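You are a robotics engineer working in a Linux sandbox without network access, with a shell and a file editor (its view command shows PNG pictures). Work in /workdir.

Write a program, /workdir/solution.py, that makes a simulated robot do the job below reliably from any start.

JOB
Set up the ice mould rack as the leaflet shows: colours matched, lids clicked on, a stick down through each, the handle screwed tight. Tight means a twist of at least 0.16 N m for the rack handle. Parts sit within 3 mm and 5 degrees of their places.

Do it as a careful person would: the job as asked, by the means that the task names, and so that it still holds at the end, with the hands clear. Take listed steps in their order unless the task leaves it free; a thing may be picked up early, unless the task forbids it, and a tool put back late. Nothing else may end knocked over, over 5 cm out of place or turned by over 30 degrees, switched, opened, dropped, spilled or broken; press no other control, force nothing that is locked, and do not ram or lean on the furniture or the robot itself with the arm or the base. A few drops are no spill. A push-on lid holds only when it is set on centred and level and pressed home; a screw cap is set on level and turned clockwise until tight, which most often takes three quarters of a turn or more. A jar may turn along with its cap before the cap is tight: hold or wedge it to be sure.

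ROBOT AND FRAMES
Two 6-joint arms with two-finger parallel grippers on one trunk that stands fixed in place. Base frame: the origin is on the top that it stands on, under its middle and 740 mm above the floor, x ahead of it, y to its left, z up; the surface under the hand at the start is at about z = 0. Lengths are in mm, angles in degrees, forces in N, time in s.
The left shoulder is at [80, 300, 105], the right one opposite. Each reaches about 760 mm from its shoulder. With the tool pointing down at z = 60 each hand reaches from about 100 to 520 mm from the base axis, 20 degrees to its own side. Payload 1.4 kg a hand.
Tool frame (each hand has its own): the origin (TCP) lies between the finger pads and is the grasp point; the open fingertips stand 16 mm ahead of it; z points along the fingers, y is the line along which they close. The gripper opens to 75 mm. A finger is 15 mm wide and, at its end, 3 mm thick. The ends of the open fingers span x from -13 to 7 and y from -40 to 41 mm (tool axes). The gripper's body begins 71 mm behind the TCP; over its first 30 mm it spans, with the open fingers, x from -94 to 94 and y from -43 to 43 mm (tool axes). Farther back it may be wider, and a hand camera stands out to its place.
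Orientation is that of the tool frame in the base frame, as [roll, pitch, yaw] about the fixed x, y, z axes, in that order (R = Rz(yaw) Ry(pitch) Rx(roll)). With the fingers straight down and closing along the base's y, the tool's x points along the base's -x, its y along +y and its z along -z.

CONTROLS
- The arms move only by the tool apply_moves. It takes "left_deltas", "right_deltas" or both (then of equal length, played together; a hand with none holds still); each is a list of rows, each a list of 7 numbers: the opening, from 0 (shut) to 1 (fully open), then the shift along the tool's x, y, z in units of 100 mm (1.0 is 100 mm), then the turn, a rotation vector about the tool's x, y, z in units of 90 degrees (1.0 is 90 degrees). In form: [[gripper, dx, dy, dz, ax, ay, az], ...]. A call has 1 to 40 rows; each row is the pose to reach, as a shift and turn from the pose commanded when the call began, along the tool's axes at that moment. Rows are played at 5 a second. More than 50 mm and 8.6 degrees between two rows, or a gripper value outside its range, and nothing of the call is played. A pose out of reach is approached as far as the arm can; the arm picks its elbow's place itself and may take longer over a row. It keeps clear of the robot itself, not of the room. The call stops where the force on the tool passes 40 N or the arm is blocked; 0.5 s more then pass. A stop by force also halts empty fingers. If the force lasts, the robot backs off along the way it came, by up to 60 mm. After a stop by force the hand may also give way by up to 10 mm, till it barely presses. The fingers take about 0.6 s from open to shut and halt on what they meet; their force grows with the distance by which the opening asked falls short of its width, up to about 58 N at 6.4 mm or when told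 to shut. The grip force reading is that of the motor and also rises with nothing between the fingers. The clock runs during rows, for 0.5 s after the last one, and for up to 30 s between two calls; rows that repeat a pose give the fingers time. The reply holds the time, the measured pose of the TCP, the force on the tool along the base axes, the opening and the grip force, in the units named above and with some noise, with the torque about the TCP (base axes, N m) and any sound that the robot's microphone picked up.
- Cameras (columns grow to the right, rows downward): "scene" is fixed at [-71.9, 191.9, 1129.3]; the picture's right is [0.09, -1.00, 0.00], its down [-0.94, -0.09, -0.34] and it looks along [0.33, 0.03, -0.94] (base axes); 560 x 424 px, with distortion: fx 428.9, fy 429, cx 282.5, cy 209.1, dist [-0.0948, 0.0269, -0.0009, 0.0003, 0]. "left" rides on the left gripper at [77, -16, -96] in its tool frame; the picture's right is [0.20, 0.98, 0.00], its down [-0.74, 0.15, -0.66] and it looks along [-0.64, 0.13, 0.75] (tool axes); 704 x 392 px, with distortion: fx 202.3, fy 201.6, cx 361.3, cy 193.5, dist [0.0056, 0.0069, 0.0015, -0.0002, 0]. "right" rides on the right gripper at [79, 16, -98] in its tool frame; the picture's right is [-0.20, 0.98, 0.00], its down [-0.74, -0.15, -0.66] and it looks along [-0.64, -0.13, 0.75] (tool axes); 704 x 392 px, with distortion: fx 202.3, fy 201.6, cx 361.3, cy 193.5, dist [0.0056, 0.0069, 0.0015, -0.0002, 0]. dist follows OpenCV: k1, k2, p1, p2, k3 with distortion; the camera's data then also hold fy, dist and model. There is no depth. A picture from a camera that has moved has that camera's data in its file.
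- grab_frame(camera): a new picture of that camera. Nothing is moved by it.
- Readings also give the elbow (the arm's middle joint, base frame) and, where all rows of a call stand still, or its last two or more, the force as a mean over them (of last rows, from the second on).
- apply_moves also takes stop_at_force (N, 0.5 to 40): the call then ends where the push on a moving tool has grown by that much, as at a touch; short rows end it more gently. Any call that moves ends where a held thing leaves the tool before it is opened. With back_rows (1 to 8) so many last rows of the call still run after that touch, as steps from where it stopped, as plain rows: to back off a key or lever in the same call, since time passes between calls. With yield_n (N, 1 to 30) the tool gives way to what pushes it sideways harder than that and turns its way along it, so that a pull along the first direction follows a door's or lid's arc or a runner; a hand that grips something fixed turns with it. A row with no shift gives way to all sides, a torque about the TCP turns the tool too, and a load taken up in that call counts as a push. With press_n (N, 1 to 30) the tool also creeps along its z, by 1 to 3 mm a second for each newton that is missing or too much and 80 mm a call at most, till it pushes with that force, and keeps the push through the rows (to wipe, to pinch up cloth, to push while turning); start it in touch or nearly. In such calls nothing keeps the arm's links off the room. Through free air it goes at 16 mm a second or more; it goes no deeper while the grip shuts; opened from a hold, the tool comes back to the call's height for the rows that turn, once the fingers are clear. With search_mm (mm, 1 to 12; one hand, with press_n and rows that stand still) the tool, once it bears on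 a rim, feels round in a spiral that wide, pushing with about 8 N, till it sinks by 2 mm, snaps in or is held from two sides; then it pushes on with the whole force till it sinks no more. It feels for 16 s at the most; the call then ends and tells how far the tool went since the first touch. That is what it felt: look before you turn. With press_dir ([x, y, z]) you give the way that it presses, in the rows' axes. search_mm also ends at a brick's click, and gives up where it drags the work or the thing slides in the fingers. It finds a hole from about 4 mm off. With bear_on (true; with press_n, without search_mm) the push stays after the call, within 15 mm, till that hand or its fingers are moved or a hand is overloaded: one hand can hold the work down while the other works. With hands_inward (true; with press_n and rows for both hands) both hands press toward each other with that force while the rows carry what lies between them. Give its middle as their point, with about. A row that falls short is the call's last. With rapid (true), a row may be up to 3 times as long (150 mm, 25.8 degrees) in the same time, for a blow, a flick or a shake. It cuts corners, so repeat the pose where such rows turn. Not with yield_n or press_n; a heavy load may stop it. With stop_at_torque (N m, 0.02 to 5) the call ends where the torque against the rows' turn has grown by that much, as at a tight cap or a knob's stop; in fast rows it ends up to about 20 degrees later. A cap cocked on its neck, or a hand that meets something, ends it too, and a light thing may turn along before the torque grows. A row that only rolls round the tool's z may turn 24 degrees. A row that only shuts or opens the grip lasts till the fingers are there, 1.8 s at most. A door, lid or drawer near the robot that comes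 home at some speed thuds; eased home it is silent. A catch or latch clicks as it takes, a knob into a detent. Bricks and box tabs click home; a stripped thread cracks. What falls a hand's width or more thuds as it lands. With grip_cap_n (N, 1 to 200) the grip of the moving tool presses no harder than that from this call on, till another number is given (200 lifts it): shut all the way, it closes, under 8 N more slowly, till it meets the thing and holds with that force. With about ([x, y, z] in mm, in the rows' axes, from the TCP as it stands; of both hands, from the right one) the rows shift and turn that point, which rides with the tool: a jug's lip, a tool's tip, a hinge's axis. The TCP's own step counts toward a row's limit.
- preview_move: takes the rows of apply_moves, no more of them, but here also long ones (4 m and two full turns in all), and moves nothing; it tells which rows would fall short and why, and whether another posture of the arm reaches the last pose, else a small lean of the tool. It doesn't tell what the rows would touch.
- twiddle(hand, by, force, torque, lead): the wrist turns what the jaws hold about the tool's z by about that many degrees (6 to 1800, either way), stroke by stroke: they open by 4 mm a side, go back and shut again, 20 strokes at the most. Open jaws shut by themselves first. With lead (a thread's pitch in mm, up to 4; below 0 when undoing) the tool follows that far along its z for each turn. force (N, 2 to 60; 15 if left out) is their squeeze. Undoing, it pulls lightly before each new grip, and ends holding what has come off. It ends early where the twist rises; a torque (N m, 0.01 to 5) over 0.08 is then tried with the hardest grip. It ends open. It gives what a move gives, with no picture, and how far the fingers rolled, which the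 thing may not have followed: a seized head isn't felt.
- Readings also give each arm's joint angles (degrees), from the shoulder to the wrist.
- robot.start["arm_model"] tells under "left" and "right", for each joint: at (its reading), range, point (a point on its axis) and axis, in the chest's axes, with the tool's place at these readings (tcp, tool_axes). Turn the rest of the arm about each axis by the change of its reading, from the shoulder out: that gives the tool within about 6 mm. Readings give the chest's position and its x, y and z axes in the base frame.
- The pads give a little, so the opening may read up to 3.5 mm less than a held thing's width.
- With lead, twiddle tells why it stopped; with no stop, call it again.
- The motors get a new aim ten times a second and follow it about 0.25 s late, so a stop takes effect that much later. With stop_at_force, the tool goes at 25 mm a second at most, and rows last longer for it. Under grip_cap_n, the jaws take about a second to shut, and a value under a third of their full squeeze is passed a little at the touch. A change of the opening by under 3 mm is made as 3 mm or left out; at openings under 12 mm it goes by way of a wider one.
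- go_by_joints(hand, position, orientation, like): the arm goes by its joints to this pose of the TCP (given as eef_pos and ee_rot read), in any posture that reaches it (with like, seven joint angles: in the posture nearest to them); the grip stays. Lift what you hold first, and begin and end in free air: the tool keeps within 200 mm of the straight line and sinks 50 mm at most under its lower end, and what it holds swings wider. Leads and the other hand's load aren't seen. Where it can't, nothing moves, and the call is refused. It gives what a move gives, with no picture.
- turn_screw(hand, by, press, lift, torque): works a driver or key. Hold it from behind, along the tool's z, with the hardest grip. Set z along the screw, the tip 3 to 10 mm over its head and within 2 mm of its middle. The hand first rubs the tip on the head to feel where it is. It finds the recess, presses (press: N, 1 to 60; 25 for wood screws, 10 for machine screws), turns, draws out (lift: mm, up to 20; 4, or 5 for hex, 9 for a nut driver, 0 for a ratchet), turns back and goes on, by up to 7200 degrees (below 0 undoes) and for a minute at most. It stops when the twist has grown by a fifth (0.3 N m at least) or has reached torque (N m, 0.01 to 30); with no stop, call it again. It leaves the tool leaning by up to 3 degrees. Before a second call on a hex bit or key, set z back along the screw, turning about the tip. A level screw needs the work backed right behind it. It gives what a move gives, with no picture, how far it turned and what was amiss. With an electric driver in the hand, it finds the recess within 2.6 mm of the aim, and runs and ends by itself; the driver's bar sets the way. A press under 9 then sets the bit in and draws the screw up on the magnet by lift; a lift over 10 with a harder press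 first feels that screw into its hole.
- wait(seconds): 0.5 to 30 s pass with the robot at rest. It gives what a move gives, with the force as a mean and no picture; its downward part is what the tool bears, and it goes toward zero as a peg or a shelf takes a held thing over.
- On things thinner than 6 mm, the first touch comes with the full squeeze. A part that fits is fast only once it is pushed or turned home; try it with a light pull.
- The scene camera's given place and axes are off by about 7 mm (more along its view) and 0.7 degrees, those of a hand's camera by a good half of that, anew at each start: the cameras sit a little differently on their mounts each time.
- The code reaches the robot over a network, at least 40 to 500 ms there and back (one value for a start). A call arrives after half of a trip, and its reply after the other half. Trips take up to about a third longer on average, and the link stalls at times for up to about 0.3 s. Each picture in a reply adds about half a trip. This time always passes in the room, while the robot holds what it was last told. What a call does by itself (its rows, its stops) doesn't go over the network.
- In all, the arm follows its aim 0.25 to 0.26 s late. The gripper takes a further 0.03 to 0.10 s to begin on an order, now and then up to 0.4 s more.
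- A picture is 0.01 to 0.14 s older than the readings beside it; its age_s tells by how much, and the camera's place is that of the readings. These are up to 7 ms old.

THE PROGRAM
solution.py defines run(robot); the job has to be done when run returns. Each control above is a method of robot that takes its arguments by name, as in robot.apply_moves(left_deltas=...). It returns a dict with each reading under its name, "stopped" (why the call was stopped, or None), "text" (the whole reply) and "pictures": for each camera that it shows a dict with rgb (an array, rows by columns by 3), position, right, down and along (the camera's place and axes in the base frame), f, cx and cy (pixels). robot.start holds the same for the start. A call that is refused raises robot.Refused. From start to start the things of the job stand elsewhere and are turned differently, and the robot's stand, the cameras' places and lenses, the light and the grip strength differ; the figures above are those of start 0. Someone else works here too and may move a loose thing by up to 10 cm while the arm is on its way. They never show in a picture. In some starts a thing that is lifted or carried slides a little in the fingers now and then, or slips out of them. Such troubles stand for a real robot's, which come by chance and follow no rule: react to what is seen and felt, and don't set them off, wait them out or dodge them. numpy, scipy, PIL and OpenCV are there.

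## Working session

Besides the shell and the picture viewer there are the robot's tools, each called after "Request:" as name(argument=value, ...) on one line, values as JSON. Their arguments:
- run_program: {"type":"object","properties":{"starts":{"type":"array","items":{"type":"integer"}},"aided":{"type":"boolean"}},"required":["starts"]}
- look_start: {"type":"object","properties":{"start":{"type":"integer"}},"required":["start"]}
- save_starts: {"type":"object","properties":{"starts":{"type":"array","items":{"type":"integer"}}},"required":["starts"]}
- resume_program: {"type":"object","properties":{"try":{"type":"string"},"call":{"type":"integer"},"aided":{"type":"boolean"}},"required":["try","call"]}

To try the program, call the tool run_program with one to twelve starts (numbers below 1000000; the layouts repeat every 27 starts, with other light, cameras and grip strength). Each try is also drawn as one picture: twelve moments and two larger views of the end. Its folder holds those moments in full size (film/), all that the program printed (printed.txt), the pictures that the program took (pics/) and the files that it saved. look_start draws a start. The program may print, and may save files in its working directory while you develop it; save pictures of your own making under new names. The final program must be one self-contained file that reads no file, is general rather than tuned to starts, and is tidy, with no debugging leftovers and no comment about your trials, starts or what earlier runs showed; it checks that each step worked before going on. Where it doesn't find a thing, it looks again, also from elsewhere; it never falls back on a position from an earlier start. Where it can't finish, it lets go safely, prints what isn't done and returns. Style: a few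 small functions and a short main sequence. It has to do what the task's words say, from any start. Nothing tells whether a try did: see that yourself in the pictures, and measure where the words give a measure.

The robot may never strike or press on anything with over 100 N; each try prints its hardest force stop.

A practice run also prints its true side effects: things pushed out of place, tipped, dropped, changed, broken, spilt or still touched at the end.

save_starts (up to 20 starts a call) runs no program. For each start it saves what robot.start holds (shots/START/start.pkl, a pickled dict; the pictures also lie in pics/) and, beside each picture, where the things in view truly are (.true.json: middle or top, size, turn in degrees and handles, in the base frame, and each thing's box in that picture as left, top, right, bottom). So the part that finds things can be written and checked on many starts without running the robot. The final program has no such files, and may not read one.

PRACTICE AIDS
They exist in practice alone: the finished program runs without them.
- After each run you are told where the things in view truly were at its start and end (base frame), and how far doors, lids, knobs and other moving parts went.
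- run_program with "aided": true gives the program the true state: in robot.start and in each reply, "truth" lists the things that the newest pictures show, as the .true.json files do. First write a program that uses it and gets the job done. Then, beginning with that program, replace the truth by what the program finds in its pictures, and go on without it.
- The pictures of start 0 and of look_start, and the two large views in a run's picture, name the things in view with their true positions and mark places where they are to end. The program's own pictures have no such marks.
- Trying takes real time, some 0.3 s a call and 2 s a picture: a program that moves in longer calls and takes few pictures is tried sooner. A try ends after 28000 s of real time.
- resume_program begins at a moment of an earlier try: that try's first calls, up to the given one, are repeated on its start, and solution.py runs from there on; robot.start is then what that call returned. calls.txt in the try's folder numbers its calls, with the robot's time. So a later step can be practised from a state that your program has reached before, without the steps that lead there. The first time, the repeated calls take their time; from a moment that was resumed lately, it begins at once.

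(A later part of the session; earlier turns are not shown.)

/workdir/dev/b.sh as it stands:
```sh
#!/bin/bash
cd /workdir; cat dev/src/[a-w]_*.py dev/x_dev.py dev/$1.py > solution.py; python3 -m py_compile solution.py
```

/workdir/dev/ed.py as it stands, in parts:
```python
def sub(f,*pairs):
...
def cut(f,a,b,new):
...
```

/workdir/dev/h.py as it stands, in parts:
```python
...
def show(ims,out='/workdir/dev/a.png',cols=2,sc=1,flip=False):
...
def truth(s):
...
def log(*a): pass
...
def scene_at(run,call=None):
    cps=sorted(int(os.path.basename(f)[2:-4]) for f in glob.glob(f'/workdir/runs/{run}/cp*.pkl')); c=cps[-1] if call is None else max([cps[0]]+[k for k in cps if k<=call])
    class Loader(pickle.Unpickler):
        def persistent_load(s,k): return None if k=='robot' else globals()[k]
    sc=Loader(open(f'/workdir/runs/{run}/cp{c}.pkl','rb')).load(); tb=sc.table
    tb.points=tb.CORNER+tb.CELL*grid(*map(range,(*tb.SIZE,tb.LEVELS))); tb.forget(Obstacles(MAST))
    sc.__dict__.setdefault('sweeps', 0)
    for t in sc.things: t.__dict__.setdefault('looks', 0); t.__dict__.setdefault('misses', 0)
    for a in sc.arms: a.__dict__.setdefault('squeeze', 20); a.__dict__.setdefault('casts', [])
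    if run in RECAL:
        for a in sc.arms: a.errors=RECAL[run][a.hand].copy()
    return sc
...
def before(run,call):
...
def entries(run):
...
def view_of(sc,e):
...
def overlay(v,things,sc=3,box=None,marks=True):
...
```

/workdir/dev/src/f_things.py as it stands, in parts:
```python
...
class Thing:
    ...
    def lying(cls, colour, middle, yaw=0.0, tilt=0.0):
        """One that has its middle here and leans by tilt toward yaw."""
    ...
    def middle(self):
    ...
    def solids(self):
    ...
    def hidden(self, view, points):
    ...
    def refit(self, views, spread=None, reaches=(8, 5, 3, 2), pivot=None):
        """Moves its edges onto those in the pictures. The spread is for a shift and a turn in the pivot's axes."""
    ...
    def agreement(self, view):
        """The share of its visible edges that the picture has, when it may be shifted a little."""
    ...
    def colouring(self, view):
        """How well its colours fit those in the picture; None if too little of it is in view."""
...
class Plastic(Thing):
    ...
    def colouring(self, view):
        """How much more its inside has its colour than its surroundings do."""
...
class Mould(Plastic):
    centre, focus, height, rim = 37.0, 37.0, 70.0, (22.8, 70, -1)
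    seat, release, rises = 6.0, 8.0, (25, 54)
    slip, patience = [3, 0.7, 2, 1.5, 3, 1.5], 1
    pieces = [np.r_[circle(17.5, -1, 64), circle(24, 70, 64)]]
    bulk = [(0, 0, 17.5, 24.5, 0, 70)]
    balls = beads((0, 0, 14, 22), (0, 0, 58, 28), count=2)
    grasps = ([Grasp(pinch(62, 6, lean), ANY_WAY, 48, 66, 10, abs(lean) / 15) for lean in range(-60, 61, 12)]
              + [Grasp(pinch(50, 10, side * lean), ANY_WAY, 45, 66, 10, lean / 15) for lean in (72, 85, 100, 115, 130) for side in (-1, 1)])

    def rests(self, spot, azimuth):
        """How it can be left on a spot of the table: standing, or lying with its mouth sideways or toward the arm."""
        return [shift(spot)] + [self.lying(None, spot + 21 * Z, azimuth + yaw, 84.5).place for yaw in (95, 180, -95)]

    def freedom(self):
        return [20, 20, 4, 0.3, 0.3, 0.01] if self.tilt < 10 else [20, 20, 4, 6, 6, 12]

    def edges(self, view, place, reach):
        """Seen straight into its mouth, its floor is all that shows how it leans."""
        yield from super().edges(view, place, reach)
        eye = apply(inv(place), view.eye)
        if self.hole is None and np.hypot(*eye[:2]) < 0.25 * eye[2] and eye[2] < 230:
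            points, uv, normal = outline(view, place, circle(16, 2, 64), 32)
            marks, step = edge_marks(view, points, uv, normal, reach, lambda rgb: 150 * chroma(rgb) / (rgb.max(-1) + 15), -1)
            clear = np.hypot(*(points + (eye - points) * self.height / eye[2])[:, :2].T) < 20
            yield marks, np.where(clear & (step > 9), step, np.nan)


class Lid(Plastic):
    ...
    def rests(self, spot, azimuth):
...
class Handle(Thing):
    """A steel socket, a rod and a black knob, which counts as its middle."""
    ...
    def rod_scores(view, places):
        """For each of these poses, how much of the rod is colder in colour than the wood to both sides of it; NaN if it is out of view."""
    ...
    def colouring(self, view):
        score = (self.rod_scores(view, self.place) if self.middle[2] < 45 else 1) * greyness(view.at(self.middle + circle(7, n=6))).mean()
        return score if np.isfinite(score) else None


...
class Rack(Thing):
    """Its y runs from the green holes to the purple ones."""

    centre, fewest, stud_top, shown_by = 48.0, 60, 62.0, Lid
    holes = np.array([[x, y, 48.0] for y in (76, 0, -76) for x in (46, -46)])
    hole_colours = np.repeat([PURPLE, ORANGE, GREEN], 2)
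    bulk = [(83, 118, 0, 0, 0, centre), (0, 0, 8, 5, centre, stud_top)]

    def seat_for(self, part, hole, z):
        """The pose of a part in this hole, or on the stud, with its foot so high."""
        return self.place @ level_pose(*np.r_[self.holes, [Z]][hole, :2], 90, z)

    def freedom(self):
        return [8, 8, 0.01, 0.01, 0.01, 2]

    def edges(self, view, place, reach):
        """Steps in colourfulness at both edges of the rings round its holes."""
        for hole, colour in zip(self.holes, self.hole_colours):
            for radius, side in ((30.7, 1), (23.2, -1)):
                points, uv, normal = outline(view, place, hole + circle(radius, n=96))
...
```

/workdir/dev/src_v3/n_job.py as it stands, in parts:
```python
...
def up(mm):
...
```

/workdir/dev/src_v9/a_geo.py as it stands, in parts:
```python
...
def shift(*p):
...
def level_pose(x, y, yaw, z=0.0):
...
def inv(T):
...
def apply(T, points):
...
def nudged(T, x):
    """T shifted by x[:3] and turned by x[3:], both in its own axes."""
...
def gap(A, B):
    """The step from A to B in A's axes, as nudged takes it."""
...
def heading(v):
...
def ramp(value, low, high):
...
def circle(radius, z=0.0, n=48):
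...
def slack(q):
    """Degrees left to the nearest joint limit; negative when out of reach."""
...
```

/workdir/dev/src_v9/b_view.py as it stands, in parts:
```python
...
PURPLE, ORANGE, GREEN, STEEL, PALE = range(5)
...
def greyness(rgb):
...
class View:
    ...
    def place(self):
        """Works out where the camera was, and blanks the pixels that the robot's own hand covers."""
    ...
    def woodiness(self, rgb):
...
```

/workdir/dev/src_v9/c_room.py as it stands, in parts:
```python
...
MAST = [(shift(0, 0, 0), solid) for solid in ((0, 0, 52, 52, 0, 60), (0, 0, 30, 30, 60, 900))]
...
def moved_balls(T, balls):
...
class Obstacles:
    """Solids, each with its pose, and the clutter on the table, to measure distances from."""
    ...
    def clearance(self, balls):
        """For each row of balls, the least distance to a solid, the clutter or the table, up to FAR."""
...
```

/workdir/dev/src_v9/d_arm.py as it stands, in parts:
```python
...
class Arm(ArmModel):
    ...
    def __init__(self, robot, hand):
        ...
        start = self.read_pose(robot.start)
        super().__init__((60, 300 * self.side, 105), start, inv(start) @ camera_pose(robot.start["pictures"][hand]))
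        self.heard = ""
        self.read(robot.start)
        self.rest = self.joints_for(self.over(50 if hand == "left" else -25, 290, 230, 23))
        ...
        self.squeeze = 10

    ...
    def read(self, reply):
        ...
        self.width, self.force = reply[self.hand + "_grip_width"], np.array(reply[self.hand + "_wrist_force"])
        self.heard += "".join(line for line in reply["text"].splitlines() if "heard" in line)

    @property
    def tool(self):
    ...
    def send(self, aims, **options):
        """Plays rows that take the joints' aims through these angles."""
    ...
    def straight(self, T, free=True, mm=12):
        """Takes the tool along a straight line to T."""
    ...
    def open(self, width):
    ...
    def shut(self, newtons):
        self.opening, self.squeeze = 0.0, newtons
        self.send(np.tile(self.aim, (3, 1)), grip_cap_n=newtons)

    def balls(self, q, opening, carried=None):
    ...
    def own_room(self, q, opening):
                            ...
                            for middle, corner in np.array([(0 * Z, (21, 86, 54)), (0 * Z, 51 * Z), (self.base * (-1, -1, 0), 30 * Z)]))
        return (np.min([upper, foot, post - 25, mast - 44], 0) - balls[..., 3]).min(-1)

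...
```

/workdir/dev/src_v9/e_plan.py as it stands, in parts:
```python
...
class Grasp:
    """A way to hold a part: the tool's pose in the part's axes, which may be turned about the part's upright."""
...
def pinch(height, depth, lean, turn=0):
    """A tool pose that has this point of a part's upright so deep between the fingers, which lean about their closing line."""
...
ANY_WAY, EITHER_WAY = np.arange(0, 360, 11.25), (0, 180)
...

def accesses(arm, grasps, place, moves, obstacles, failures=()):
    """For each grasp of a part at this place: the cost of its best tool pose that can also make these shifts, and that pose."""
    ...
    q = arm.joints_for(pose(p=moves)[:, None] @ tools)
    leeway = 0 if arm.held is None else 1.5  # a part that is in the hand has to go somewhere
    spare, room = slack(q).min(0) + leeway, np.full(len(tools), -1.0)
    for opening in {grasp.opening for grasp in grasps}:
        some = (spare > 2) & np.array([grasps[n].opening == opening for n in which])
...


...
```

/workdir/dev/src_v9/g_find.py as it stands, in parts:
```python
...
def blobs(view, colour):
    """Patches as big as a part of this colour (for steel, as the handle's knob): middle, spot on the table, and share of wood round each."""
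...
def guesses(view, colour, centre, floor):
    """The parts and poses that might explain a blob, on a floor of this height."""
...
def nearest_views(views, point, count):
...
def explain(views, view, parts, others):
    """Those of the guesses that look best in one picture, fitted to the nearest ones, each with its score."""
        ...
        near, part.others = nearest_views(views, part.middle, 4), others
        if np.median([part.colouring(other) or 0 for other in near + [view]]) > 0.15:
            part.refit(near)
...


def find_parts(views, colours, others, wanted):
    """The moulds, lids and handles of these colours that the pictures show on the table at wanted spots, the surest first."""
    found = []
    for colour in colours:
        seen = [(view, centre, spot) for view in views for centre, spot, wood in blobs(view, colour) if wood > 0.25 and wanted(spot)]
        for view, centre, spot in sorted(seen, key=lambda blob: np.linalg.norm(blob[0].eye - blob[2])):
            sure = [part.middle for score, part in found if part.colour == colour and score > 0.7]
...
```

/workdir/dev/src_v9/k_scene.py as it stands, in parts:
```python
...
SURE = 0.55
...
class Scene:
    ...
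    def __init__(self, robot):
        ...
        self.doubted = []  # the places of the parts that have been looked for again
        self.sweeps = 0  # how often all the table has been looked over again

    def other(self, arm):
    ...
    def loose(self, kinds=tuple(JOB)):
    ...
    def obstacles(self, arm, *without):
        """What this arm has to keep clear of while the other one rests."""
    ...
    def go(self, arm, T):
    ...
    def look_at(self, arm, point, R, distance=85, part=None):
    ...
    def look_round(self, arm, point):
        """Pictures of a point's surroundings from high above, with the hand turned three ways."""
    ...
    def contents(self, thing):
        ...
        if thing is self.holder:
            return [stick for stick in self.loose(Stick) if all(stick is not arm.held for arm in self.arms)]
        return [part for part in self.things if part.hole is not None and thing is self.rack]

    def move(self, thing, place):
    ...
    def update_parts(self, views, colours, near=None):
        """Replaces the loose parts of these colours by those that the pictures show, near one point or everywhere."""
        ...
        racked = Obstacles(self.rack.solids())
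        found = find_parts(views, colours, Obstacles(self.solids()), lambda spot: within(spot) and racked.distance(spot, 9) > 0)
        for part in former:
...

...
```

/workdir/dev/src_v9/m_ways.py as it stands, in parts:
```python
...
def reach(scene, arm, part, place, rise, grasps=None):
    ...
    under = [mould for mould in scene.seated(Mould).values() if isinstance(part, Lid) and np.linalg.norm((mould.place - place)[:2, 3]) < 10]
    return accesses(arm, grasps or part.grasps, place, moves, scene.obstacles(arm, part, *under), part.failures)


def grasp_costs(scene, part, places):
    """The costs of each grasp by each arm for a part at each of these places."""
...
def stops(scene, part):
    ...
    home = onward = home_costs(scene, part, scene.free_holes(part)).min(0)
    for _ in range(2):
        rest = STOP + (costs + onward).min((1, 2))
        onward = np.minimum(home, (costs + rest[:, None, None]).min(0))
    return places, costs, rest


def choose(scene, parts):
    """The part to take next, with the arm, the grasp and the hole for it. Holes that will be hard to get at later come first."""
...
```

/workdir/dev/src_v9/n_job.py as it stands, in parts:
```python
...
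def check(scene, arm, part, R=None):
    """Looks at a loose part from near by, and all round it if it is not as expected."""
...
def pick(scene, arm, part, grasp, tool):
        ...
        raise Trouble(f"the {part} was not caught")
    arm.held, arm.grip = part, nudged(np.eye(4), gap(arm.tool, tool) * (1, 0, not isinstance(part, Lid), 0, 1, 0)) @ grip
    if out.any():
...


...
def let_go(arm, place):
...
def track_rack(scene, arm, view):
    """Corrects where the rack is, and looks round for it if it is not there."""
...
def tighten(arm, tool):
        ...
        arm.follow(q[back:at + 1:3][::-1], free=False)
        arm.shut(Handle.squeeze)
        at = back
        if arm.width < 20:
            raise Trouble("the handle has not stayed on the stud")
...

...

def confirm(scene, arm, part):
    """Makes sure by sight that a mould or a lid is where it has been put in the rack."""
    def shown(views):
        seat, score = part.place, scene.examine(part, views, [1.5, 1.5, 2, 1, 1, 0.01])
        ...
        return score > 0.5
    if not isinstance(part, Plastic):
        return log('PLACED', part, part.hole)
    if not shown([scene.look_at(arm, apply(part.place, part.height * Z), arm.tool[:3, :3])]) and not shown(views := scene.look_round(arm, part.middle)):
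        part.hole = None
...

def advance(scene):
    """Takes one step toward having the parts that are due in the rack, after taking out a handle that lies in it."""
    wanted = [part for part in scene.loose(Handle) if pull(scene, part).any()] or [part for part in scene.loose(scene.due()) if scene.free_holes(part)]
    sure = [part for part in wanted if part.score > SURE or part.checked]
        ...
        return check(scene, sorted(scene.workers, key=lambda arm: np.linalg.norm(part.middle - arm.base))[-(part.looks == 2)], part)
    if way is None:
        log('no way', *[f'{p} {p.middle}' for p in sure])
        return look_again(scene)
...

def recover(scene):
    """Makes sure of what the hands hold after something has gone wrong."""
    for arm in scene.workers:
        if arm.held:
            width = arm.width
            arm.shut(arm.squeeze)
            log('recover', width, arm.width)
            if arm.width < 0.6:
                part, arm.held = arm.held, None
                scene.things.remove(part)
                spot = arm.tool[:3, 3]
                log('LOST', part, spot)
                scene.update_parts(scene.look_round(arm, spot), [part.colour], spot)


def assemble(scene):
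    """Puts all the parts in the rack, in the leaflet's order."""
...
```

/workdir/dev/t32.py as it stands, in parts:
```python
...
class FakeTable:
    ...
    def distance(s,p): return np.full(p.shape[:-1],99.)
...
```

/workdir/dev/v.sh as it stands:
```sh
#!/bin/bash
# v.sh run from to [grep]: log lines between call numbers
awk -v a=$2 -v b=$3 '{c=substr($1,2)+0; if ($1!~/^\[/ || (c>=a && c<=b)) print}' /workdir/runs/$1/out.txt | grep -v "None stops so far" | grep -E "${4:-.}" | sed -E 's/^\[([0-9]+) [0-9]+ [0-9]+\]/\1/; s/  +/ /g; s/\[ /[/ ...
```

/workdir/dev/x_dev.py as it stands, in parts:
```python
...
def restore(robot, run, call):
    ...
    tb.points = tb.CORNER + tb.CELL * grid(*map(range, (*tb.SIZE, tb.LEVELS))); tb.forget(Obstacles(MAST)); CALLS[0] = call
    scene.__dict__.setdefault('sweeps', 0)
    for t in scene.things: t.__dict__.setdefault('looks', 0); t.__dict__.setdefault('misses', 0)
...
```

```bash
cd /workdir/dev; cat > /tmp/e.py <<'EOF'
from ed import *
sub('d_arm.py',
("""        self.heard = ""
""","""        self.heard, self.slipped = "", False
"""),
("""        self.heard += "".join(line for line in reply["text"].splitlines() if "heard" in line)
""","""        self.heard += "".join(line for line in reply["text"].splitlines() if "heard" in line)
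        self.slipped |= "left the tool" in reply["text"]
"""),
("""        self.send(np.tile(self.aim, (3, 1)), grip_cap_n=newtons)
""","""        for _ in range(2):
            with suppress(Trouble):
                return self.send(np.tile(self.aim, (3, 1)), grip_cap_n=newtons)
"""),
("mast - 44]","mast - 50]"))
sub('e_plan.py',
("def accesses(arm, grasps, place, moves, obstacles, failures=()):","def accesses(arm, grasps, place, moves, obstacles, failures=(), leeway=0):"),
("""    leeway = 0 if arm.held is None else 1.5  # a part that is in the hand has to go somewhere
    spare, room = slack(q).min(0) + leeway, np.full(len(tools), -1.0)
""","""    spare, room = slack(q).min(0) + min(leeway, 1.5), np.full(len(tools), -1.0)
"""))
sub('m_ways.py',
("""    return accesses(arm, grasps or part.grasps, place, moves, scene.obstacles(arm, part, *under), part.failures)
""","""    leeway = 1.5 if arm.held else scene.daring  # a part that is in the hand has to go somewhere
    return accesses(arm, grasps or part.grasps, place, moves, scene.obstacles(arm, part, *under), part.failures, leeway)
"""))
sub('k_scene.py',
("""        self.sweeps = 0  # how often all the table has been looked over again
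""","""        self.sweeps = self.drags = 0  # how often all the table has been looked over again, and the rack has been drawn aside
        self.daring = 0  # how much less room than usual a grasp may have
"""),
("""            return [stick for stick in self.loose(Stick) if all(stick is not arm.held for arm in self.arms)]
""","""            standing = [stick for stick in self.loose(Stick) if abs(apply(inv(thing.place), stick.middle) - (0, 0, stick.centre))[1:].max() < 6]
            return [stick for stick in standing if all(stick is not arm.held for arm in self.arms)]
"""))
sub('f_things.py',
("""for lean in (72, 85, 100, 115, 130) for side in (-1, 1)])
""","""for lean in (72, 85, 100, 115, 130) for side in (-1, 1)]
              + [Grasp(pinch(30, 14, side * lean), ANY_WAY, 41, 54, 10, 9) for lean in (75, 90, 105) for side in (-1, 1)])
"""),
("""    def rests(self, spot, azimuth):
        return []

    def freedom(self):
        return [1.5, 1.5, 0.1, 1, 1.5, 0.01]
""","""    def rests(self, spot, azimuth):
        return [level_pose(*spot[:2], yaw, spot[2]) for yaw in (0, 90)]

    def freedom(self):
        return [1.5, 1.5, 0.1, 1, 1.5, 0.01]

    def likeness(self, views):
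        return max((ramp(colouring, 0, 0.7) for view in views if (colouring := self.colouring(view)) is not None), default=None)
"""),
("""    bulk = [(83, 118, 0, 0, 0, centre), (0, 0, 8, 5, centre, stud_top)]
""","""    bulk = [(83, 118, 0, 0, 0, centre), (0, 0, 8, 5, centre, stud_top)]
    by_stud = Grasp(pinch(53, 16, 0), ANY_WAY, 8, 24, 30)
"""))
sub('n_job.py',
("""    arm.held, arm.grip = part, nudged(""","""    arm.held, arm.slipped, arm.grip = part, False, nudged("""),
("""        arm.shut(Handle.squeeze)
        at = back
""","""        arm.shut(Handle.squeeze)
        at, arm.slipped = back, False
"""),
('''    """Makes sure by sight that a mould or a lid is where it has been put in the rack."""''','''    """Makes sure by sight that a part is where it has been put in the rack."""'''),
("""    if not isinstance(part, Plastic):
        return log('PLACED', part, part.hole)
""",""),
("""    confirm(scene, arm, part)

""","""    if not isinstance(part, Handle):
        confirm(scene, arm, part)

"""),
("""def advance(scene):
    \"\"\"Takes one step toward having the parts that are due in the rack, after taking out a handle that lies in it.\"\"\"
""","""def draw_aside(scene, part):
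    \"\"\"Draws the rack by its stud a little away from a part that lies half under it.\"\"\"
    rack, scene.drags = scene.rack, scene.drags + 1
    side = apply(inv(rack.place), part.middle)[:2] / rack.bulk[0][:2]
    away = -rack.place[:3, abs(side).argmax()] * np.sign(side[abs(side).argmax()])
    others = np.vstack([moved_balls(other.place, other.balls) for other in scene.loose() if other is not part] + [(0, 0, 30, 52)])
    drag = away * max(mm for mm in (0, 15, 25, 35) if not mm or Obstacles(Rack(shift(mm * away) @ rack.place).solids()).distance(others[:, :3], 60).__sub__(others[:, 3]).min() > 0)
    ways = [(*accesses(arm, [rack.by_stud], rack.place, [0 * Z, 30 * Z, drag, drag + 30 * Z], scene.obstacles(arm, rack)), arm) for arm in scene.workers]
    cost, (tool,), arm = min(ways, key=lambda way: way[0])
    log('draw', part, drag, cost, arm.hand)
    if np.isfinite(cost) and drag.any():
        arm.opening, before = rack.by_stud.opening, rack.place
        track_rack(scene, arm, scene.look_at(arm, rack.middle, tool[:3, :3]))
        tool = rack.place @ inv(before) @ tool
        scene.go(arm, up(30) @ tool)
        arm.straight(tool, free=False)
        arm.shut(rack.by_stud.squeeze)
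        arm.straight(shift(drag) @ tool, free=False, mm=5)
        log('drawn', arm.width, gap(arm.tool, shift(drag) @ tool), arm.force)
        scene.move(rack, shift(drag) @ rack.place)
        arm.open(rack.by_stud.opening)
        arm.straight(up(30) @ arm.tool)
        track_rack(scene, arm, scene.look_at(arm, rack.middle, tool[:3, :3]))
        check(scene, arm, part)


def advance(scene):
    \"\"\"Takes one step toward having the parts that are due in the rack, after freeing those that lie in it.\"\"\"
    scene.daring, racked = 0, Obstacles(scene.rack.solids())
    for part in scene.loose(Plastic):
        if part.score > SURE and scene.drags < 2 and part.middle[2] < 35 and racked.distance(part.middle, 30) < 22:
            if not np.isfinite(grasp_costs(scene, part, [part.place])).any():
                return draw_aside(scene, part)
"""),
("""    if way is None:
        log('no way'""","""    if way is None and sure:
        scene.daring = 4
        way = choose(scene, sure)
    if way is None:
        log('no way'"""))
cut('n_job.py','def recover(scene)','def assemble(scene)','''def recover(scene):
    """Makes sure of what the hands hold after something has gone wrong, and looks for what they have lost."""
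    for arm in scene.workers:
        if arm.held and not arm.slipped:
            arm.shut(arm.squeeze)
        if arm.held and (arm.slipped or arm.width < 0.6):
            part, spot = arm.held, arm.tool[:3, 3]
            log('LOST', part, spot, arm.width)
            let_go(arm, arm.tool @ arm.grip)
            scene.things.remove(part)
            scene.update_parts(scene.look_round(arm, spot), [part.colour], spot)


''')
sub('n_job.py',(""".distance(others[:, :3], 60).__sub__(others[:, 3]).min() > 0)""",""".clearance(others) > 0)"""))
sub('n_job.py',("""    others = np.vstack([moved_balls(other.place, other.balls) for other in scene.loose() if other is not part] + [(0, 0, 30, 52)])
""","""    others = np.vstack([moved_balls(up(20) @ other.place, other.balls) for other in scene.loose() if other is not part] + [(0, 0, 70, 52)])
"""))
EOF
PYTHONPATH=. python3 /tmp/e.py; sed -i "s/scene.__dict__.setdefault('sweeps', 0)/[scene.__dict__.setdefault(k, 0) for k in ('sweeps', 'drags', 'daring')]/; s/a.__dict__.setdefault('squeeze', 20);/a.__dict__.setdefault('squeeze', 20); a.__dict__.setdefault('slipped', False);/" x_dev.py; sed -i "s/sc.__dict__.setdefault('sweeps', 0)/[sc.__dict__.setdefault(k, 0) for k in ('sweeps', 'drags', 'daring')]/; s/a.__dict__.setdefault('squeeze', 20);/a.__dict__.setdefault('squeeze', 20); a.__dict__.setdefault('slipped', False);/" h.py; cat t32.py | head -60
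```

```text
from h import *
def log(*a): pass
d=pickle.load(open('/workdir/runs/010_start0/state.pkl','rb'))
class FakeTable:
    def __init__(s,rack): s.rack=rack
    def flat(s,p): return True
    def distance(s,p): return np.full(p.shape[:-1],99.)
    def spots(s,known,radius):
        P=grid(range(40,480,60),range(-500,700,60),[0]).reshape(-1,3); r=known.distance(P+10*Z,90); return [P[k] for k in np.argsort(-r,kind='stable') if r[k]>radius+15][::2]
def make(s):
    sc=Scene.__new__(Scene); sc.arms=[]
    for h in ('left','right'):
        a=Arm.__new__(Arm); a.held=None; a.squeeze=10; a.__dict__.update(d['arms'][h]); a.errors=np.zeros(15); a.rest=a.joints_for(a.over(50 if h=='left' else -25,290,230,23)); a.q=a.rest.copy(); sc.arms.append(a)
    sc.workers=sc.arms; T=truth(s); r=[t for t in T if 'rack' in t['name']][0]
    sc.rack=Rack(level_pose(*r['centre'][:2],r['yaw']+90)); sc.table=FakeTable(sc.rack)
    sc.fixed=MAST+[(sc.rack.place@pose(spin(Y,13),(222,0,0)),(8,210,0,0,0,330))]; sc.things=[sc.rack]
    st=np.array([t['centre'] for t in T if 'stick' in t['name']]); y=(st[:,1].min()+90) if s!=6 else st[:,1].min()+90
    sc.holder=Holder(level_pose(st[0,0],y,90,8),PALE); sc.things+=[sc.holder]+[Stick(sc.holder.place@shift(k*X),PALE) for k in Holder.slots]
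    for t in T:
        w=t['name'].split()
        if w[0] in ('purple','orange','green'):
            c=['purple','orange','green'].index(w[0])
            if w[-1]=='lid': sc.things.append(Lid(level_pose(*t['centre'][:2],t['yaw'],t['centre'][2]-12.5),c))
            else: sc.things.append(Mould.lying(c,np.array(t['centre'])+2*Z*(t['tilt']<5),t['yaw'],t['tilt']))
    return sc
if __name__=='__main__':
  for s in map(int,sys.argv[1:]):
    sc=make(s); out=[]; t0=time.time()
    for kind in (Mould,Lid,Stick):
        for it in range(12):
            parts=[p for p in sc.loose(kind) if sc.free_holes(p)]
            if not parts: break
            way=choose(sc,parts)
            if way is None: out.append('NOWAY'+str([p.middle.round().tolist() for p in parts])); break
            p,a,g,hole=way; c,tool=reach(sc,a,p,p.place,p.rises[0],[g]); tool=tool[0]; a.opening=g.opening; a.width=g.opening
            r=''
            for b in sc.arms:
                if b is not a: b.q=b.rest.copy()
            try: viewpoints(a,p.middle,tool[:3,:3],sc.obstacles(a),85)[0]
            except IndexError: r+='V'
            goal=a.joints_for(up(p.rises[0])@tool)
            if not (a.route(goal,sc.obstacles(a),True) or a.route(goal,sc.obstacles(a),False)): r+='R'
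            a.q=goal; a.held=p; a.grip=inv(tool)@p.place; a.width=g.width; a.opening=0
            hole,t2=destination(sc,a,hole); c2=reach(sc,a,p,t2@a.grip,p.rises[hole is not None],[Grasp(inv(a.grip),[0],0,a.width+16,10)])[0]
            goal=a.joints_for(up(p.rises[hole is not None])@t2)
            if slack(goal)<0: r+='U'
            elif not (a.route(goal,sc.obstacles(a),True) or a.route(goal,sc.obstacles(a),False)): r+='r'
            a.q=np.nan_to_num(goal); a.held=None; p.hole=hole; p.place=up(p.seat-p.release)@t2@a.grip if hole is not None else t2@a.grip
            lean=np.degrees(np.arccos(-inv(a.grip)[2,2]))
            out.append(f'{a.hand[0]}{"-" if hole is None else hole}:{lean:.0f}/{c[0]+c2[0]:.0f}{r}')
        out.append('|')
        for h in range(6):
            if h not in sc.seated(kind): p=kind(sc.rack.seat_for(None,h,kind.seat),PALE if kind is Stick else h//2); p.hole=h; sc.things.append(p)
    print(s,f'{time.time()-t0:.0f}s',' '.join(out),flush=True)
```

```bash
cd /workdir/dev; cat t76.py | head -30; W=400 ./v.sh 030_start126 0 80 "handle|mould" | head -3; W=200 ./v.sh 030_start126 400 900 "handle|swept" | head; grep -h -i "handle" ../runs/030_start126/*.txt | grep -v "^\[" | head -3
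```

```text
from h import *
import warnings; warnings.simplefilter('ignore')
# rerun the survey's finding on saved pictures and compare with truth
for run in sys.argv[1:]:
    s=int(run.split('start')[1]); sc=scene_at(run,0); c0=min(int(os.path.basename(f)[2:-4]) for f in glob.glob(f'/workdir/runs/{run}/cp*.pkl'))
    for a in sc.arms: a.wood=np.ones(1); a.casts=[]
    V=[view_of(sc,e) for e in entries(run) if e['call']<=c0]; old=sc.loose((Mould,Lid,Handle)); ob=sc.table.bare.sum(); oh=sc.holder.place; ol=sc.fixed[-1][0]
    rack=sc.rack.place
    sc.holder, sc.table = Holder(search_holder(V, Holder.slots), PALE), Table(V)
    sc.fixed = MAST + [sc.table.leaflet(V, rack)]
    sc.things = [sc.rack, sc.holder] + [Stick(sc.holder.place @ shift(slot * X), PALE) for slot in Holder.slots]
    sc.update_parts(V, (PURPLE, ORANGE, GREEN, STEEL)); new=sc.loose((Mould,Lid,Handle))
    def d(L): return ' '.join(f'{k.__name__[0]}'+','.join('%d'%min(9,10*p.score) for p in sorted(L,key=lambda p:-p.score) if type(p) is k) for k in (Mould,Lid,Handle))
    print(s,d(old),'->',d(new),'bare',ob,sc.table.bare.sum(),'holder',gap(oh,sc.holder.place)[[0,1,5]].round(),'leaf',gap(ol,sc.fixed[-1][0])[:2].round(),flush=True)
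80 orange lid [323 60 19] t1 0.91 | green lid [77 148 13] t0 0.91 | purple lid [324 -16 18] t1 0.88 | green mould [216 433 46] t1 0.85 | purple mould [325 517 45] t0 0.82 | green lid [152 -220 13] t2 0.81 | green mould [406 418 46] t0 0.81 | purple mould [444 344 38] t0 0.80 | orange mould [117 707 40] t0 0.78 | purple lid [182 -63 18] t5 0.78 | orange lid [437 151 8] t3 0.73 | orange mould [144 5
80 choose green mould [216.1 432.6 46.4] 0.55 left 5 4
580 swept handle [364 575 24] t82 0.35
583 check handle [363.1 574.3 22.5] 80.44 0.04
633 swept handle [364 574 23] t80 0.38
636 check handle [363.1 574.9 21.6] 79.13 0.04
686 swept handle [363 575 23] t81 0.35
689 check handle [363. 574.3 22.5] 80.65 0.03
739 swept 
Not done: 1 x handle
```

```bash
cd /workdir/dev; python3 t76.py 030_start126; cat > t95.py <<'EOF'
from h import *
run='030_start126'; sc,v=before(run,583); E=entries(run); ims=[]
h=sc.loose(Handle)[0]
for c in (583,585,587):
    v=view_of(sc,[e for e in E if e['call']<=c][-1]); print(v.call,h.colouring(v),h.agreement(v),list(blobs(v,STEEL)))
    ims.append(overlay(v,[h],2,(h.middle,320,240),marks=False))
show(ims,cols=2)
EOF
python3 t95.py
```

```text
126 M8,8,8,7,7,6,5,4,3 L9,9,8,8,7,7 H -> M8,8,7,7,7,6,5,4,3 L9,9,9,8,8,7,4,3,3 H bare 6792 7199 holder [ 0. -3.  0.] leaf [ 1. -0.]
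583 0.40899978009137244 0.6757366526756011 [(array([47.03, 65.82]), array([552.78, 418.52,  25.  ]), np.float64(0.15789473684210525)), (array([384.26,  88.  ]), array([359.96, 569.2 ,  25.  ]), np.float64(0.3530467382321755))]
583 0.40899978009137244 0.6757366526756011 [(array([47.03, 65.82]), array([552.78, 418.52,  25.  ]), np.float64(0.15789473684210525)), (array([384.26,  88.  ]), array([359.96, 569.2 ,  25.  ]), np.float64(0.3530467382321755))]
586 0.0853422195051387 0.56503784862965 [(array([362.69,  79.48]), array([360.6 , 570.94,  25.  ]), np.float64(0.26432416200016934)), (array([281.52, 240.44]), array([550.36, 293.4 ,  25.  ]), np.float64(0.007751709967851639)), (array([252.77, 246.37]), array([530.  , 239.34,  25.  ]), np.float64(0.0012108531998748656)), (array([278.  , 261.52]), array([611.53, 230.59,  25.  ]), np.float64(0.2213222242408058)), (array([208.44, 282.05]), array([574.77,  62.94,  25.  ]), np.float64(0.004524886608123779))]
```

View /workdir/dev/a.png

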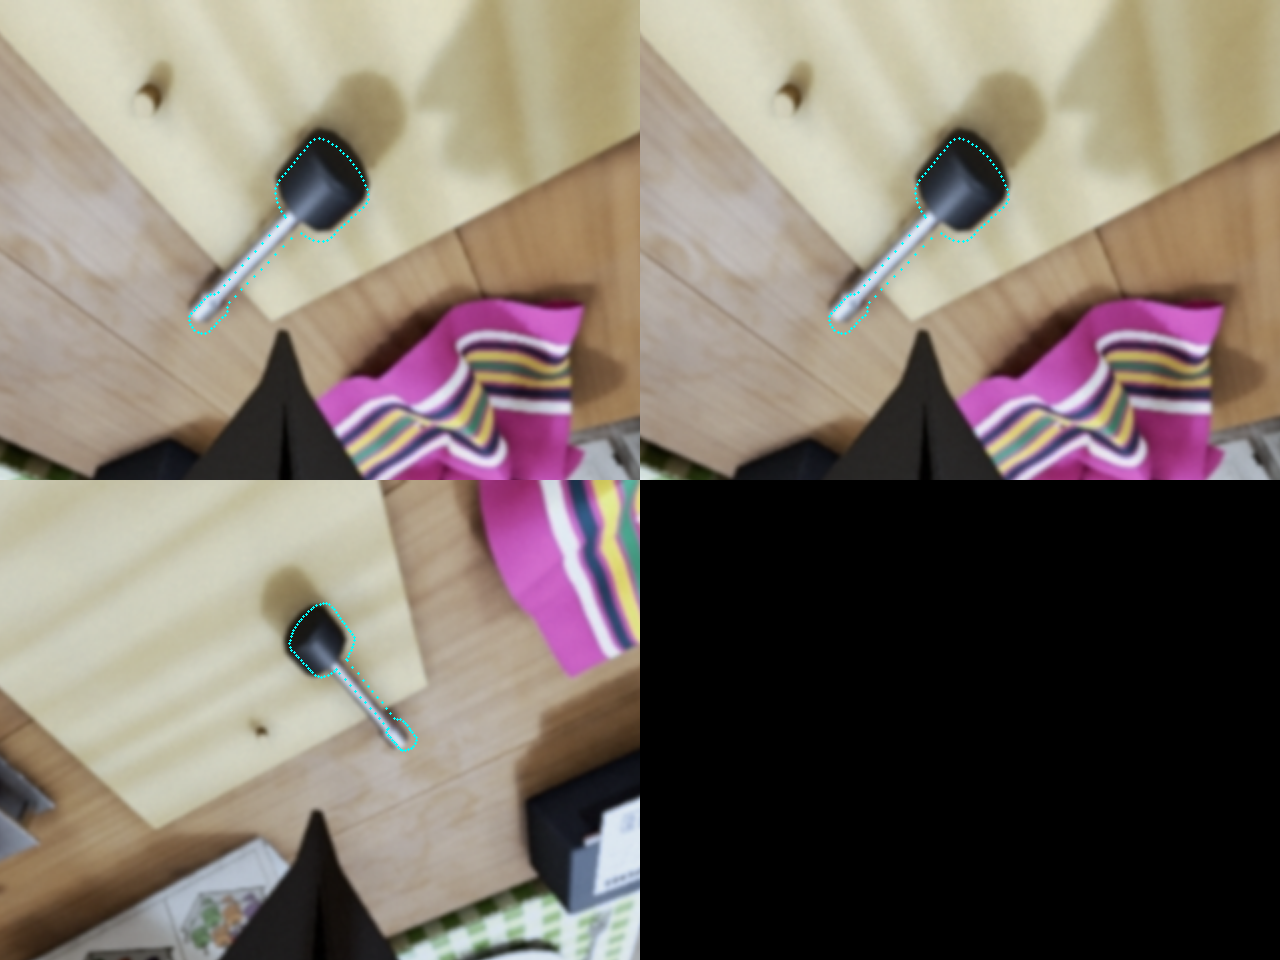

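```bash
cd /workdir/dev; cat > t95.py <<'EOF'
from h import *
import warnings; warnings.simplefilter('ignore')
run='030_start126'; sc=scene_at(run,0); E=entries(run)
for a in sc.arms: a.wood=np.ones(1); a.casts=[]
V=[view_of(sc,e) for e in E if e['call']<=80]; pt=np.array([361,571,23.])
print(np.median(sc.arms[0].casts,0),V[5].wood)
best=None
for v in nearest_views(V,pt,6):
    b=[(c,s,w) for c,s,w in blobs(v,STEEL) if np.linalg.norm(s-pt)<30]
    print(v.call,np.linalg.norm(v.eye-pt).round(),'knob',v.at(pt),greyness(v.at(pt+circle(7,n=6))).round(1),[(s.round(),round(w,2)) for c,s,w in b],'board',v.at(pt+(0,-50,-15)),v.woodiness(v.at(pt+(0,-50,-15))))
    for c,s,w in b:
        g=guesses(v,STEEL,c,4)[0]; print('    guess',heading(g.place[:3,2]),g.colouring(v),Handle.rod_scores(v,g.place),[(round(s,2),p.middle.round()) for s,p in explain(V,v,[g],Obstacles(MAST))])
for c in (583,586):
    v=view_of(sc,[e for e in E if e['call']<=c][-1]); h=Handle.lying(STEEL,pt,heading(scene_at(run,582).loose(Handle)[0].place[:3,2]),82); h.refit([v]); print(h.middle,h.tilt,h.colouring(v),Handle.rod_scores(v,h.place),h.agreement(v),v.at(h.middle),v.at(apply(h.place,60*Z)))
EOF
python3 t95.py
```

```text
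[1.01 1.01 0.98] 0.7425625920471282
22 310.0 knob [55. 60. 68.] [1. 1. 1. 1. 1. 1.] [(array([364., 573.,  25.]), np.float64(0.9))] board [192. 169. 119.] 1.0
    guess -174.00000000000003 0.949449360370636 1.0 []
14 360.0 knob [38. 28. 48.] [0.  1.  0.9 1.  0.1 0. ] [(array([359., 576.,  25.]), np.float64(0.29))] board [72. 33. 73.] 0.0
    guess -171.00000000000003 0.2857419996550589 0.4767676767676768 []
10 415.0 knob [13.  1. 32.] [0. 0. 0. 0. 0. 0.] [] board [186. 169. 127.] 1.0
64 472.0 knob [23. 23. 19.] [1.  1.  1.  1.  0.7 0.6] [(array([357., 586.,  25.]), np.float64(0.44))] board [176. 161. 120.] 1.0
    guess 174.0 0.9994729161262512 1.0 []
34 504.0 knob [82. 35. 87.] [0. 0. 0. 0. 0. 0.] [] board [208. 190. 149.] 1.0
36 506.0 knob [67. 29. 65.] [0.1 0.  0.  0.  0.  0. ] [] board [183. 165. 123.] 1.0
[362.09 572.5   21.35] 81.69592929469562 0.9434199929237366 1.0 0.7704031342073188 [ 93. 101. 114.] [220. 225. 231.]
[363.82 570.99  19.37] 82.25001901762656 0.9934766888618469 1.0 0.6926056546985049 [79. 85. 95.] [198. 199. 204.]
```

```bash
cd /workdir/dev; cat > /tmp/e.py <<'EOF'
from ed import *
sub('g_find.py',
("""        if np.median([part.colouring(other) or 0 for other in near + [view]]) > 0.15:""",
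 """        if np.median([score for other in near + [view] if (score := part.colouring(other)) is not None] + [0]) > 0.15:"""),
("def find_parts(views, colours, others, wanted):","def find_parts(views, colours, solids, wanted):"),
("""    for colour in colours:
        seen =""","""    for colour in colours:
        others = Obstacles(solids + [solid for score, part in found if score > 0.7 for solid in part.solids()])
        seen ="""))
sub('k_scene.py',("find_parts(views, colours, Obstacles(self.solids()), ","find_parts(views, colours, self.solids(), "))
sub('f_things.py',("""        return score if np.isfinite(score) else None
""","""        return score if np.isfinite(score) and not self.hidden(view, self.middle[None]).any() else None
"""))
EOF
PYTHONPATH=. python3 /tmp/e.py; (python3 t76.py 030_start126 030_start122 030_start121 030_start129 030_start131 030_start120 > o1.txt 2>&1 &  python3 t76.py 032_start133 032_start137 032_start140 032_start139 032_start134 032_start138 > o2.txt 2>&1; wait); cat o1.txt o2.txt
```

```text
126 M8,8,8,7,7,6,5,4,3 L9,9,8,8,7,7 H -> M8,8,7,7,7,6,5,4,3 L9,9,9,8,8,7,4,3,3 H bare 6792 7199 holder [ 0. -3.  0.] leaf [ 1. -0.]
122 M8,8,8,7,7,5,4,4,3 L9,9,9,9,7,7 H7 -> M9,8,7,7,7,4,4,4,3,3,3 L9,9,9,9,7,7,3 H7 bare 6951 7193 holder [3. 0. 0.] leaf [0. 5.]
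121 M9,8,8,8,8,7,4,3 L9,9,9,9,8,7,3 H3 -> M8,8,8,8,8,8,4,4,3 L9,9,9,9,8,8,3 H6 bare 7003 7348 holder [3. 0. 1.] leaf [0. 0.]
129 M9,9,8,8,8,7,3 L9,9,9,9,4,4,3 H6 -> M9,9,8,8,8,7,3,3 L9,9,9,8,7,6,3 H6 bare 7911 8269 holder [0. 3. 0.] leaf [0. 0.]
131 M9,9,8,8,8,7,5,3,3 L9,9,9,8,7,7,4 H5 -> M9,9,8,8,8,7,4,3 L9,9,9,8,8,7,4 H6 bare 7320 7619 holder [3. 0. 0.] leaf [0. 0.]
120 M9,9,8,8,8,7,4,4,3,3,3 L9,9,9,9,8,7 H6 -> M9,9,8,8,8,7,4,4,3,3,3 L9,9,9,9,9,6,3 H6 bare 7393 7839 holder [0. 0. 0.] leaf [-6. -0.]
133 M9,9,9,8,8,8,4,4,3 L9,9,9,9,8,5,4 H5 -> M9,9,9,9,8,8,4,4,3 L9,9,9,9,8,5,4 H6 bare 7239 7272 holder [0. 0. 0.] leaf [0. 0.]
137 M9,9,8,8,7,7,3 L9,9,9,8,8,7,4,3,3 H6 -> M9,9,8,8,8,7,3 L9,9,9,8,7,7,3,3,3 H6 bare 7731 7710 holder [0. 0. 0.] leaf [ 0. -0.]
140 M9,9,8,8,8,7,5,5,4,3 L9,9,9,9,8,7 H5 -> M9,9,9,8,8,7,5,4,4,3 L9,9,9,9,8,7 H5 bare 7295 7289 holder [0. 0. 0.] leaf [0. 0.]
139 M9,9,8,8,7,7,4,4,4,3,3 L9,9,9,9,9,6,3,3,3 H5 -> M9,9,8,8,8,7,7,4,4,3 L9,9,9,9,9,6,3,3,3,3 H5 bare 7695 7696 holder [0. 0. 0.] leaf [0. 0.]
134 M9,9,9,8,8,7,4,4,3 L9,9,9,9,9,8,4,3,3 H7 -> M9,9,9,8,8,7,4,3 L9,9,9,9,9,8,4,4,3,3 H7 bare 7542 7692 holder [0. 0. 0.] leaf [0. 0.]
138 M9,8,8,7,7,6,4,3,3,3,3,3 L9,9,9,9,8,7 H6 -> M9,8,8,7,7,6,3,3,3,3,3,3 L9,9,9,9,8,7 H6 bare 7145 7142 holder [0. 0. 0.] leaf [0. 0.]
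```

```bash
cd /workdir/dev; cat >> t76.py <<'EOF'
    if os.environ.get('L'): print(' | '.join(f'{p} {p.middle.round().astype(int)} t{p.tilt:.0f} {p.score:.2f}' for p in new if p.score>.4 and isinstance(p,Mould)))
EOF
L=1 python3 t76.py 032_start139; python3 -c "
from h import *
print([(t['name'][:6],t['centre']) for t in truth(139%27) if t['name'].endswith('mould')])"
cat > t95.py <<'EOF'
from h import *
import warnings; warnings.simplefilter('ignore')
run='030_start126'; sc=scene_at(run,0); E=entries(run)
for a in sc.arms: a.wood=np.ones(1); a.casts=[]
V=[view_of(sc,e) for e in E if e['call']<=80]; pt=np.array([361,571,23.])
h=Handle.lying(STEEL,pt,-174,84); h.others=Obstacles(sc.solids())
for v in nearest_views(V,pt,6): print(v.call,h.hidden(v,h.middle[None]),h.colouring(v),h.agreement(v))
near=nearest_views(V,pt,4); h.refit(near); print(h.middle,h.likeness(near),[(h.colouring(v),h.agreement(v)) for v in near])
EOF
python3 t95.py
```

```text
139 M9,9,8,8,7,7,4,4,4,3,3 L9,9,9,9,9,6,3,3,3 H5 -> M9,9,8,8,8,7,7,4,4,3 L9,9,9,9,9,6,3,3,3,3 H5 bare 7695 7696 holder [0. 0. 0.] leaf [0. 0.]
green mould [161 393  27] t85 0.97 | orange mould [244 540  50] t1 0.91 | green mould [ 98 493  44] t0 0.88 | orange mould [350 566  48] t1 0.83 | purple mould [323 464  48] t1 0.80 | purple mould [510 471  37] t1 0.78 | green mould [537  20  33] t59 0.70 | purple mould [359 638  33] t57 0.46 | purple mould [ 622 -167   26] t97 0.41
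[('purple', [323.0, 465.0, 43.0]), ('purple', [508.0, 471.0, 35.0]), ('orange', [349.0, 567.0, 43.0]), ('orange', [243.0, 541.0, 43.0]), ('green ', [163.0, 395.0, 21.0]), ('green ', [97.0, 494.0, 35.0])]
22 [False] 0.12251506833658947 0.5128989660169629
14 [ True] None 0.43233686072816707
10 [ True] None 0.4923354068939734
64 [False] None 0.5251181856330506
34 [ True] None 0.38881536831632096
36 [ True] None 0.38855660367652994
[360.34 565.66  32.74] 0.3152819871967616 [(np.float64(0.5460585876246438), np.float64(0.42936225616575696)), (None, np.float64(0.5616002429042668)), (None, np.float64(0.6085553916248859)), (np.float64(0.3796999531176746), np.float64(0.5450035829478476))]
```

```bash
cd /workdir/dev; ./b.sh e20 && python3 - <<'EOF'
from h import *
import warnings; warnings.simplefilter('ignore')
# dry test of advance up to the first robot call
class Stop(Exception): pass
class R:
    def __getattr__(s,n):
        def f(**k): raise Stop(n)
        return f
def log(*a): print(*a)
import h; h.log=log
for run,call in (('030_start122',78),('032_start133',9999),('032_start140',349)):
    sc=scene_at(run,call)
    for a in sc.arms: a.robot=R(); a.held=None
    for t in sc.things: t.failures=[]
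    try: advance(sc)
    except Stop as e: print('robot',e)
EOF
```

```text
draw green mould [-0. -0. -0.] [0.01] left
choose handle [587.05 516.39  15.26] 86.1931245824827 left 14 None
robot apply_moves
choose purple lid [ 78.08 157.8   10.82] 0.9028365448313384 left 8 0
robot apply_moves
```

```bash
cd /workdir/dev; python3 - <<'EOF'
from h import *
sc=scene_at('030_start122',78); rack=sc.rack
for mm in (0,15,35):
    o=Obstacles(Rack(shift(-mm*rack.place[:3,0])@rack.place).solids())
    print([(str(t),t.middle.round().tolist(),round(t.score,2),o.clearance(moved_balls(up(20)@t.place,t.balls)).round()) for t in sc.loose() if o.clearance(moved_balls(up(20)@t.place,t.balls))<5])
EOF
```

```text
[('purple lid', [472.0, -245.0, 5.0], np.float64(0.98), np.float64(5.0)), ('purple mould', [541.0, 399.0, 33.0], np.float64(0.85), np.float64(-0.0)), ('orange lid', [525.0, -166.0, 4.0], np.float64(0.8), np.float64(3.0)), ('green mould', [383.0, 165.0, 23.0], np.float64(0.8), np.float64(-22.0))]
[('purple lid', [472.0, -245.0, 5.0], np.float64(0.98), np.float64(5.0)), ('purple mould', [541.0, 399.0, 33.0], np.float64(0.85), np.float64(-0.0)), ('orange lid', [525.0, -166.0, 4.0], np.float64(0.8), np.float64(3.0)), ('green mould', [383.0, 165.0, 23.0], np.float64(0.8), np.float64(-7.0))]
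[('purple lid', [472.0, -245.0, 5.0], np.float64(0.98), np.float64(5.0)), ('purple mould', [541.0, 399.0, 33.0], np.float64(0.85), np.float64(-0.0)), ('orange lid', [525.0, -166.0, 4.0], np.float64(0.8), np.float64(3.0))]
```

```bash
cd /workdir/dev; cat > /tmp/e.py <<'EOF'
from ed import *
cut('n_job.py',"    others = np.vstack([moved_balls(up(20)","    ways = [(*accesses(arm, [rack.by_stud]","""    others = np.vstack([moved_balls(other.place, other.balls) for other in scene.loose() if other is not part] + [(0, 0, 0, 52)])
    rooms = [(Obstacles(rack.solids()).distance(others[:, :3] - mm * away, 60) - others[:, 3]).min() for mm in range(41)]
    drag = away * np.cumprod(np.array(rooms) >= min(rooms[0], 3))[1:].sum()
""")
EOF
PYTHONPATH=. python3 /tmp/e.py; ./b.sh e20 && python3 - <<'EOF'
from h import *
class Stop(Exception): pass
class R:
    def __getattr__(s,n):
        def f(**k): raise Stop(n)
        return f
import h; h.log=print
sc=scene_at('030_start122',78)
for a in sc.arms: a.robot=R(); a.held=None
try: advance(sc)
except Stop as e: print('robot',e)
sc.move(sc.rack,shift(-40*X)@sc.rack.place); m=[m for m in sc.loose(Mould) if m.colour==GREEN][:2]; m[1].place=Mould.lying(GREEN,np.array((381,172,21.)),107,84.5).place
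for x in m: print(grasp_costs(sc,x,[x.place])[0].min(0)); w=choose(sc,[x]); print(w and (w[1].hand,x.grasps.index(w[2]),w[3]))
EOF
```

```text
draw green mould [-39.99  -0.82  -0.  ] [0.01] left
robot apply_moves
[inf inf inf inf inf inf inf inf inf inf inf inf inf inf inf inf inf inf inf inf inf inf inf inf 7.7 inf inf]
None
[  inf   inf   inf   inf   inf   inf   inf   inf   inf   inf   inf  7.76  3.06   inf  3.31   inf  4.47   inf  6.07  8.38   inf 10.59  4.76   inf  4.72  8.75  4.74]
None
```

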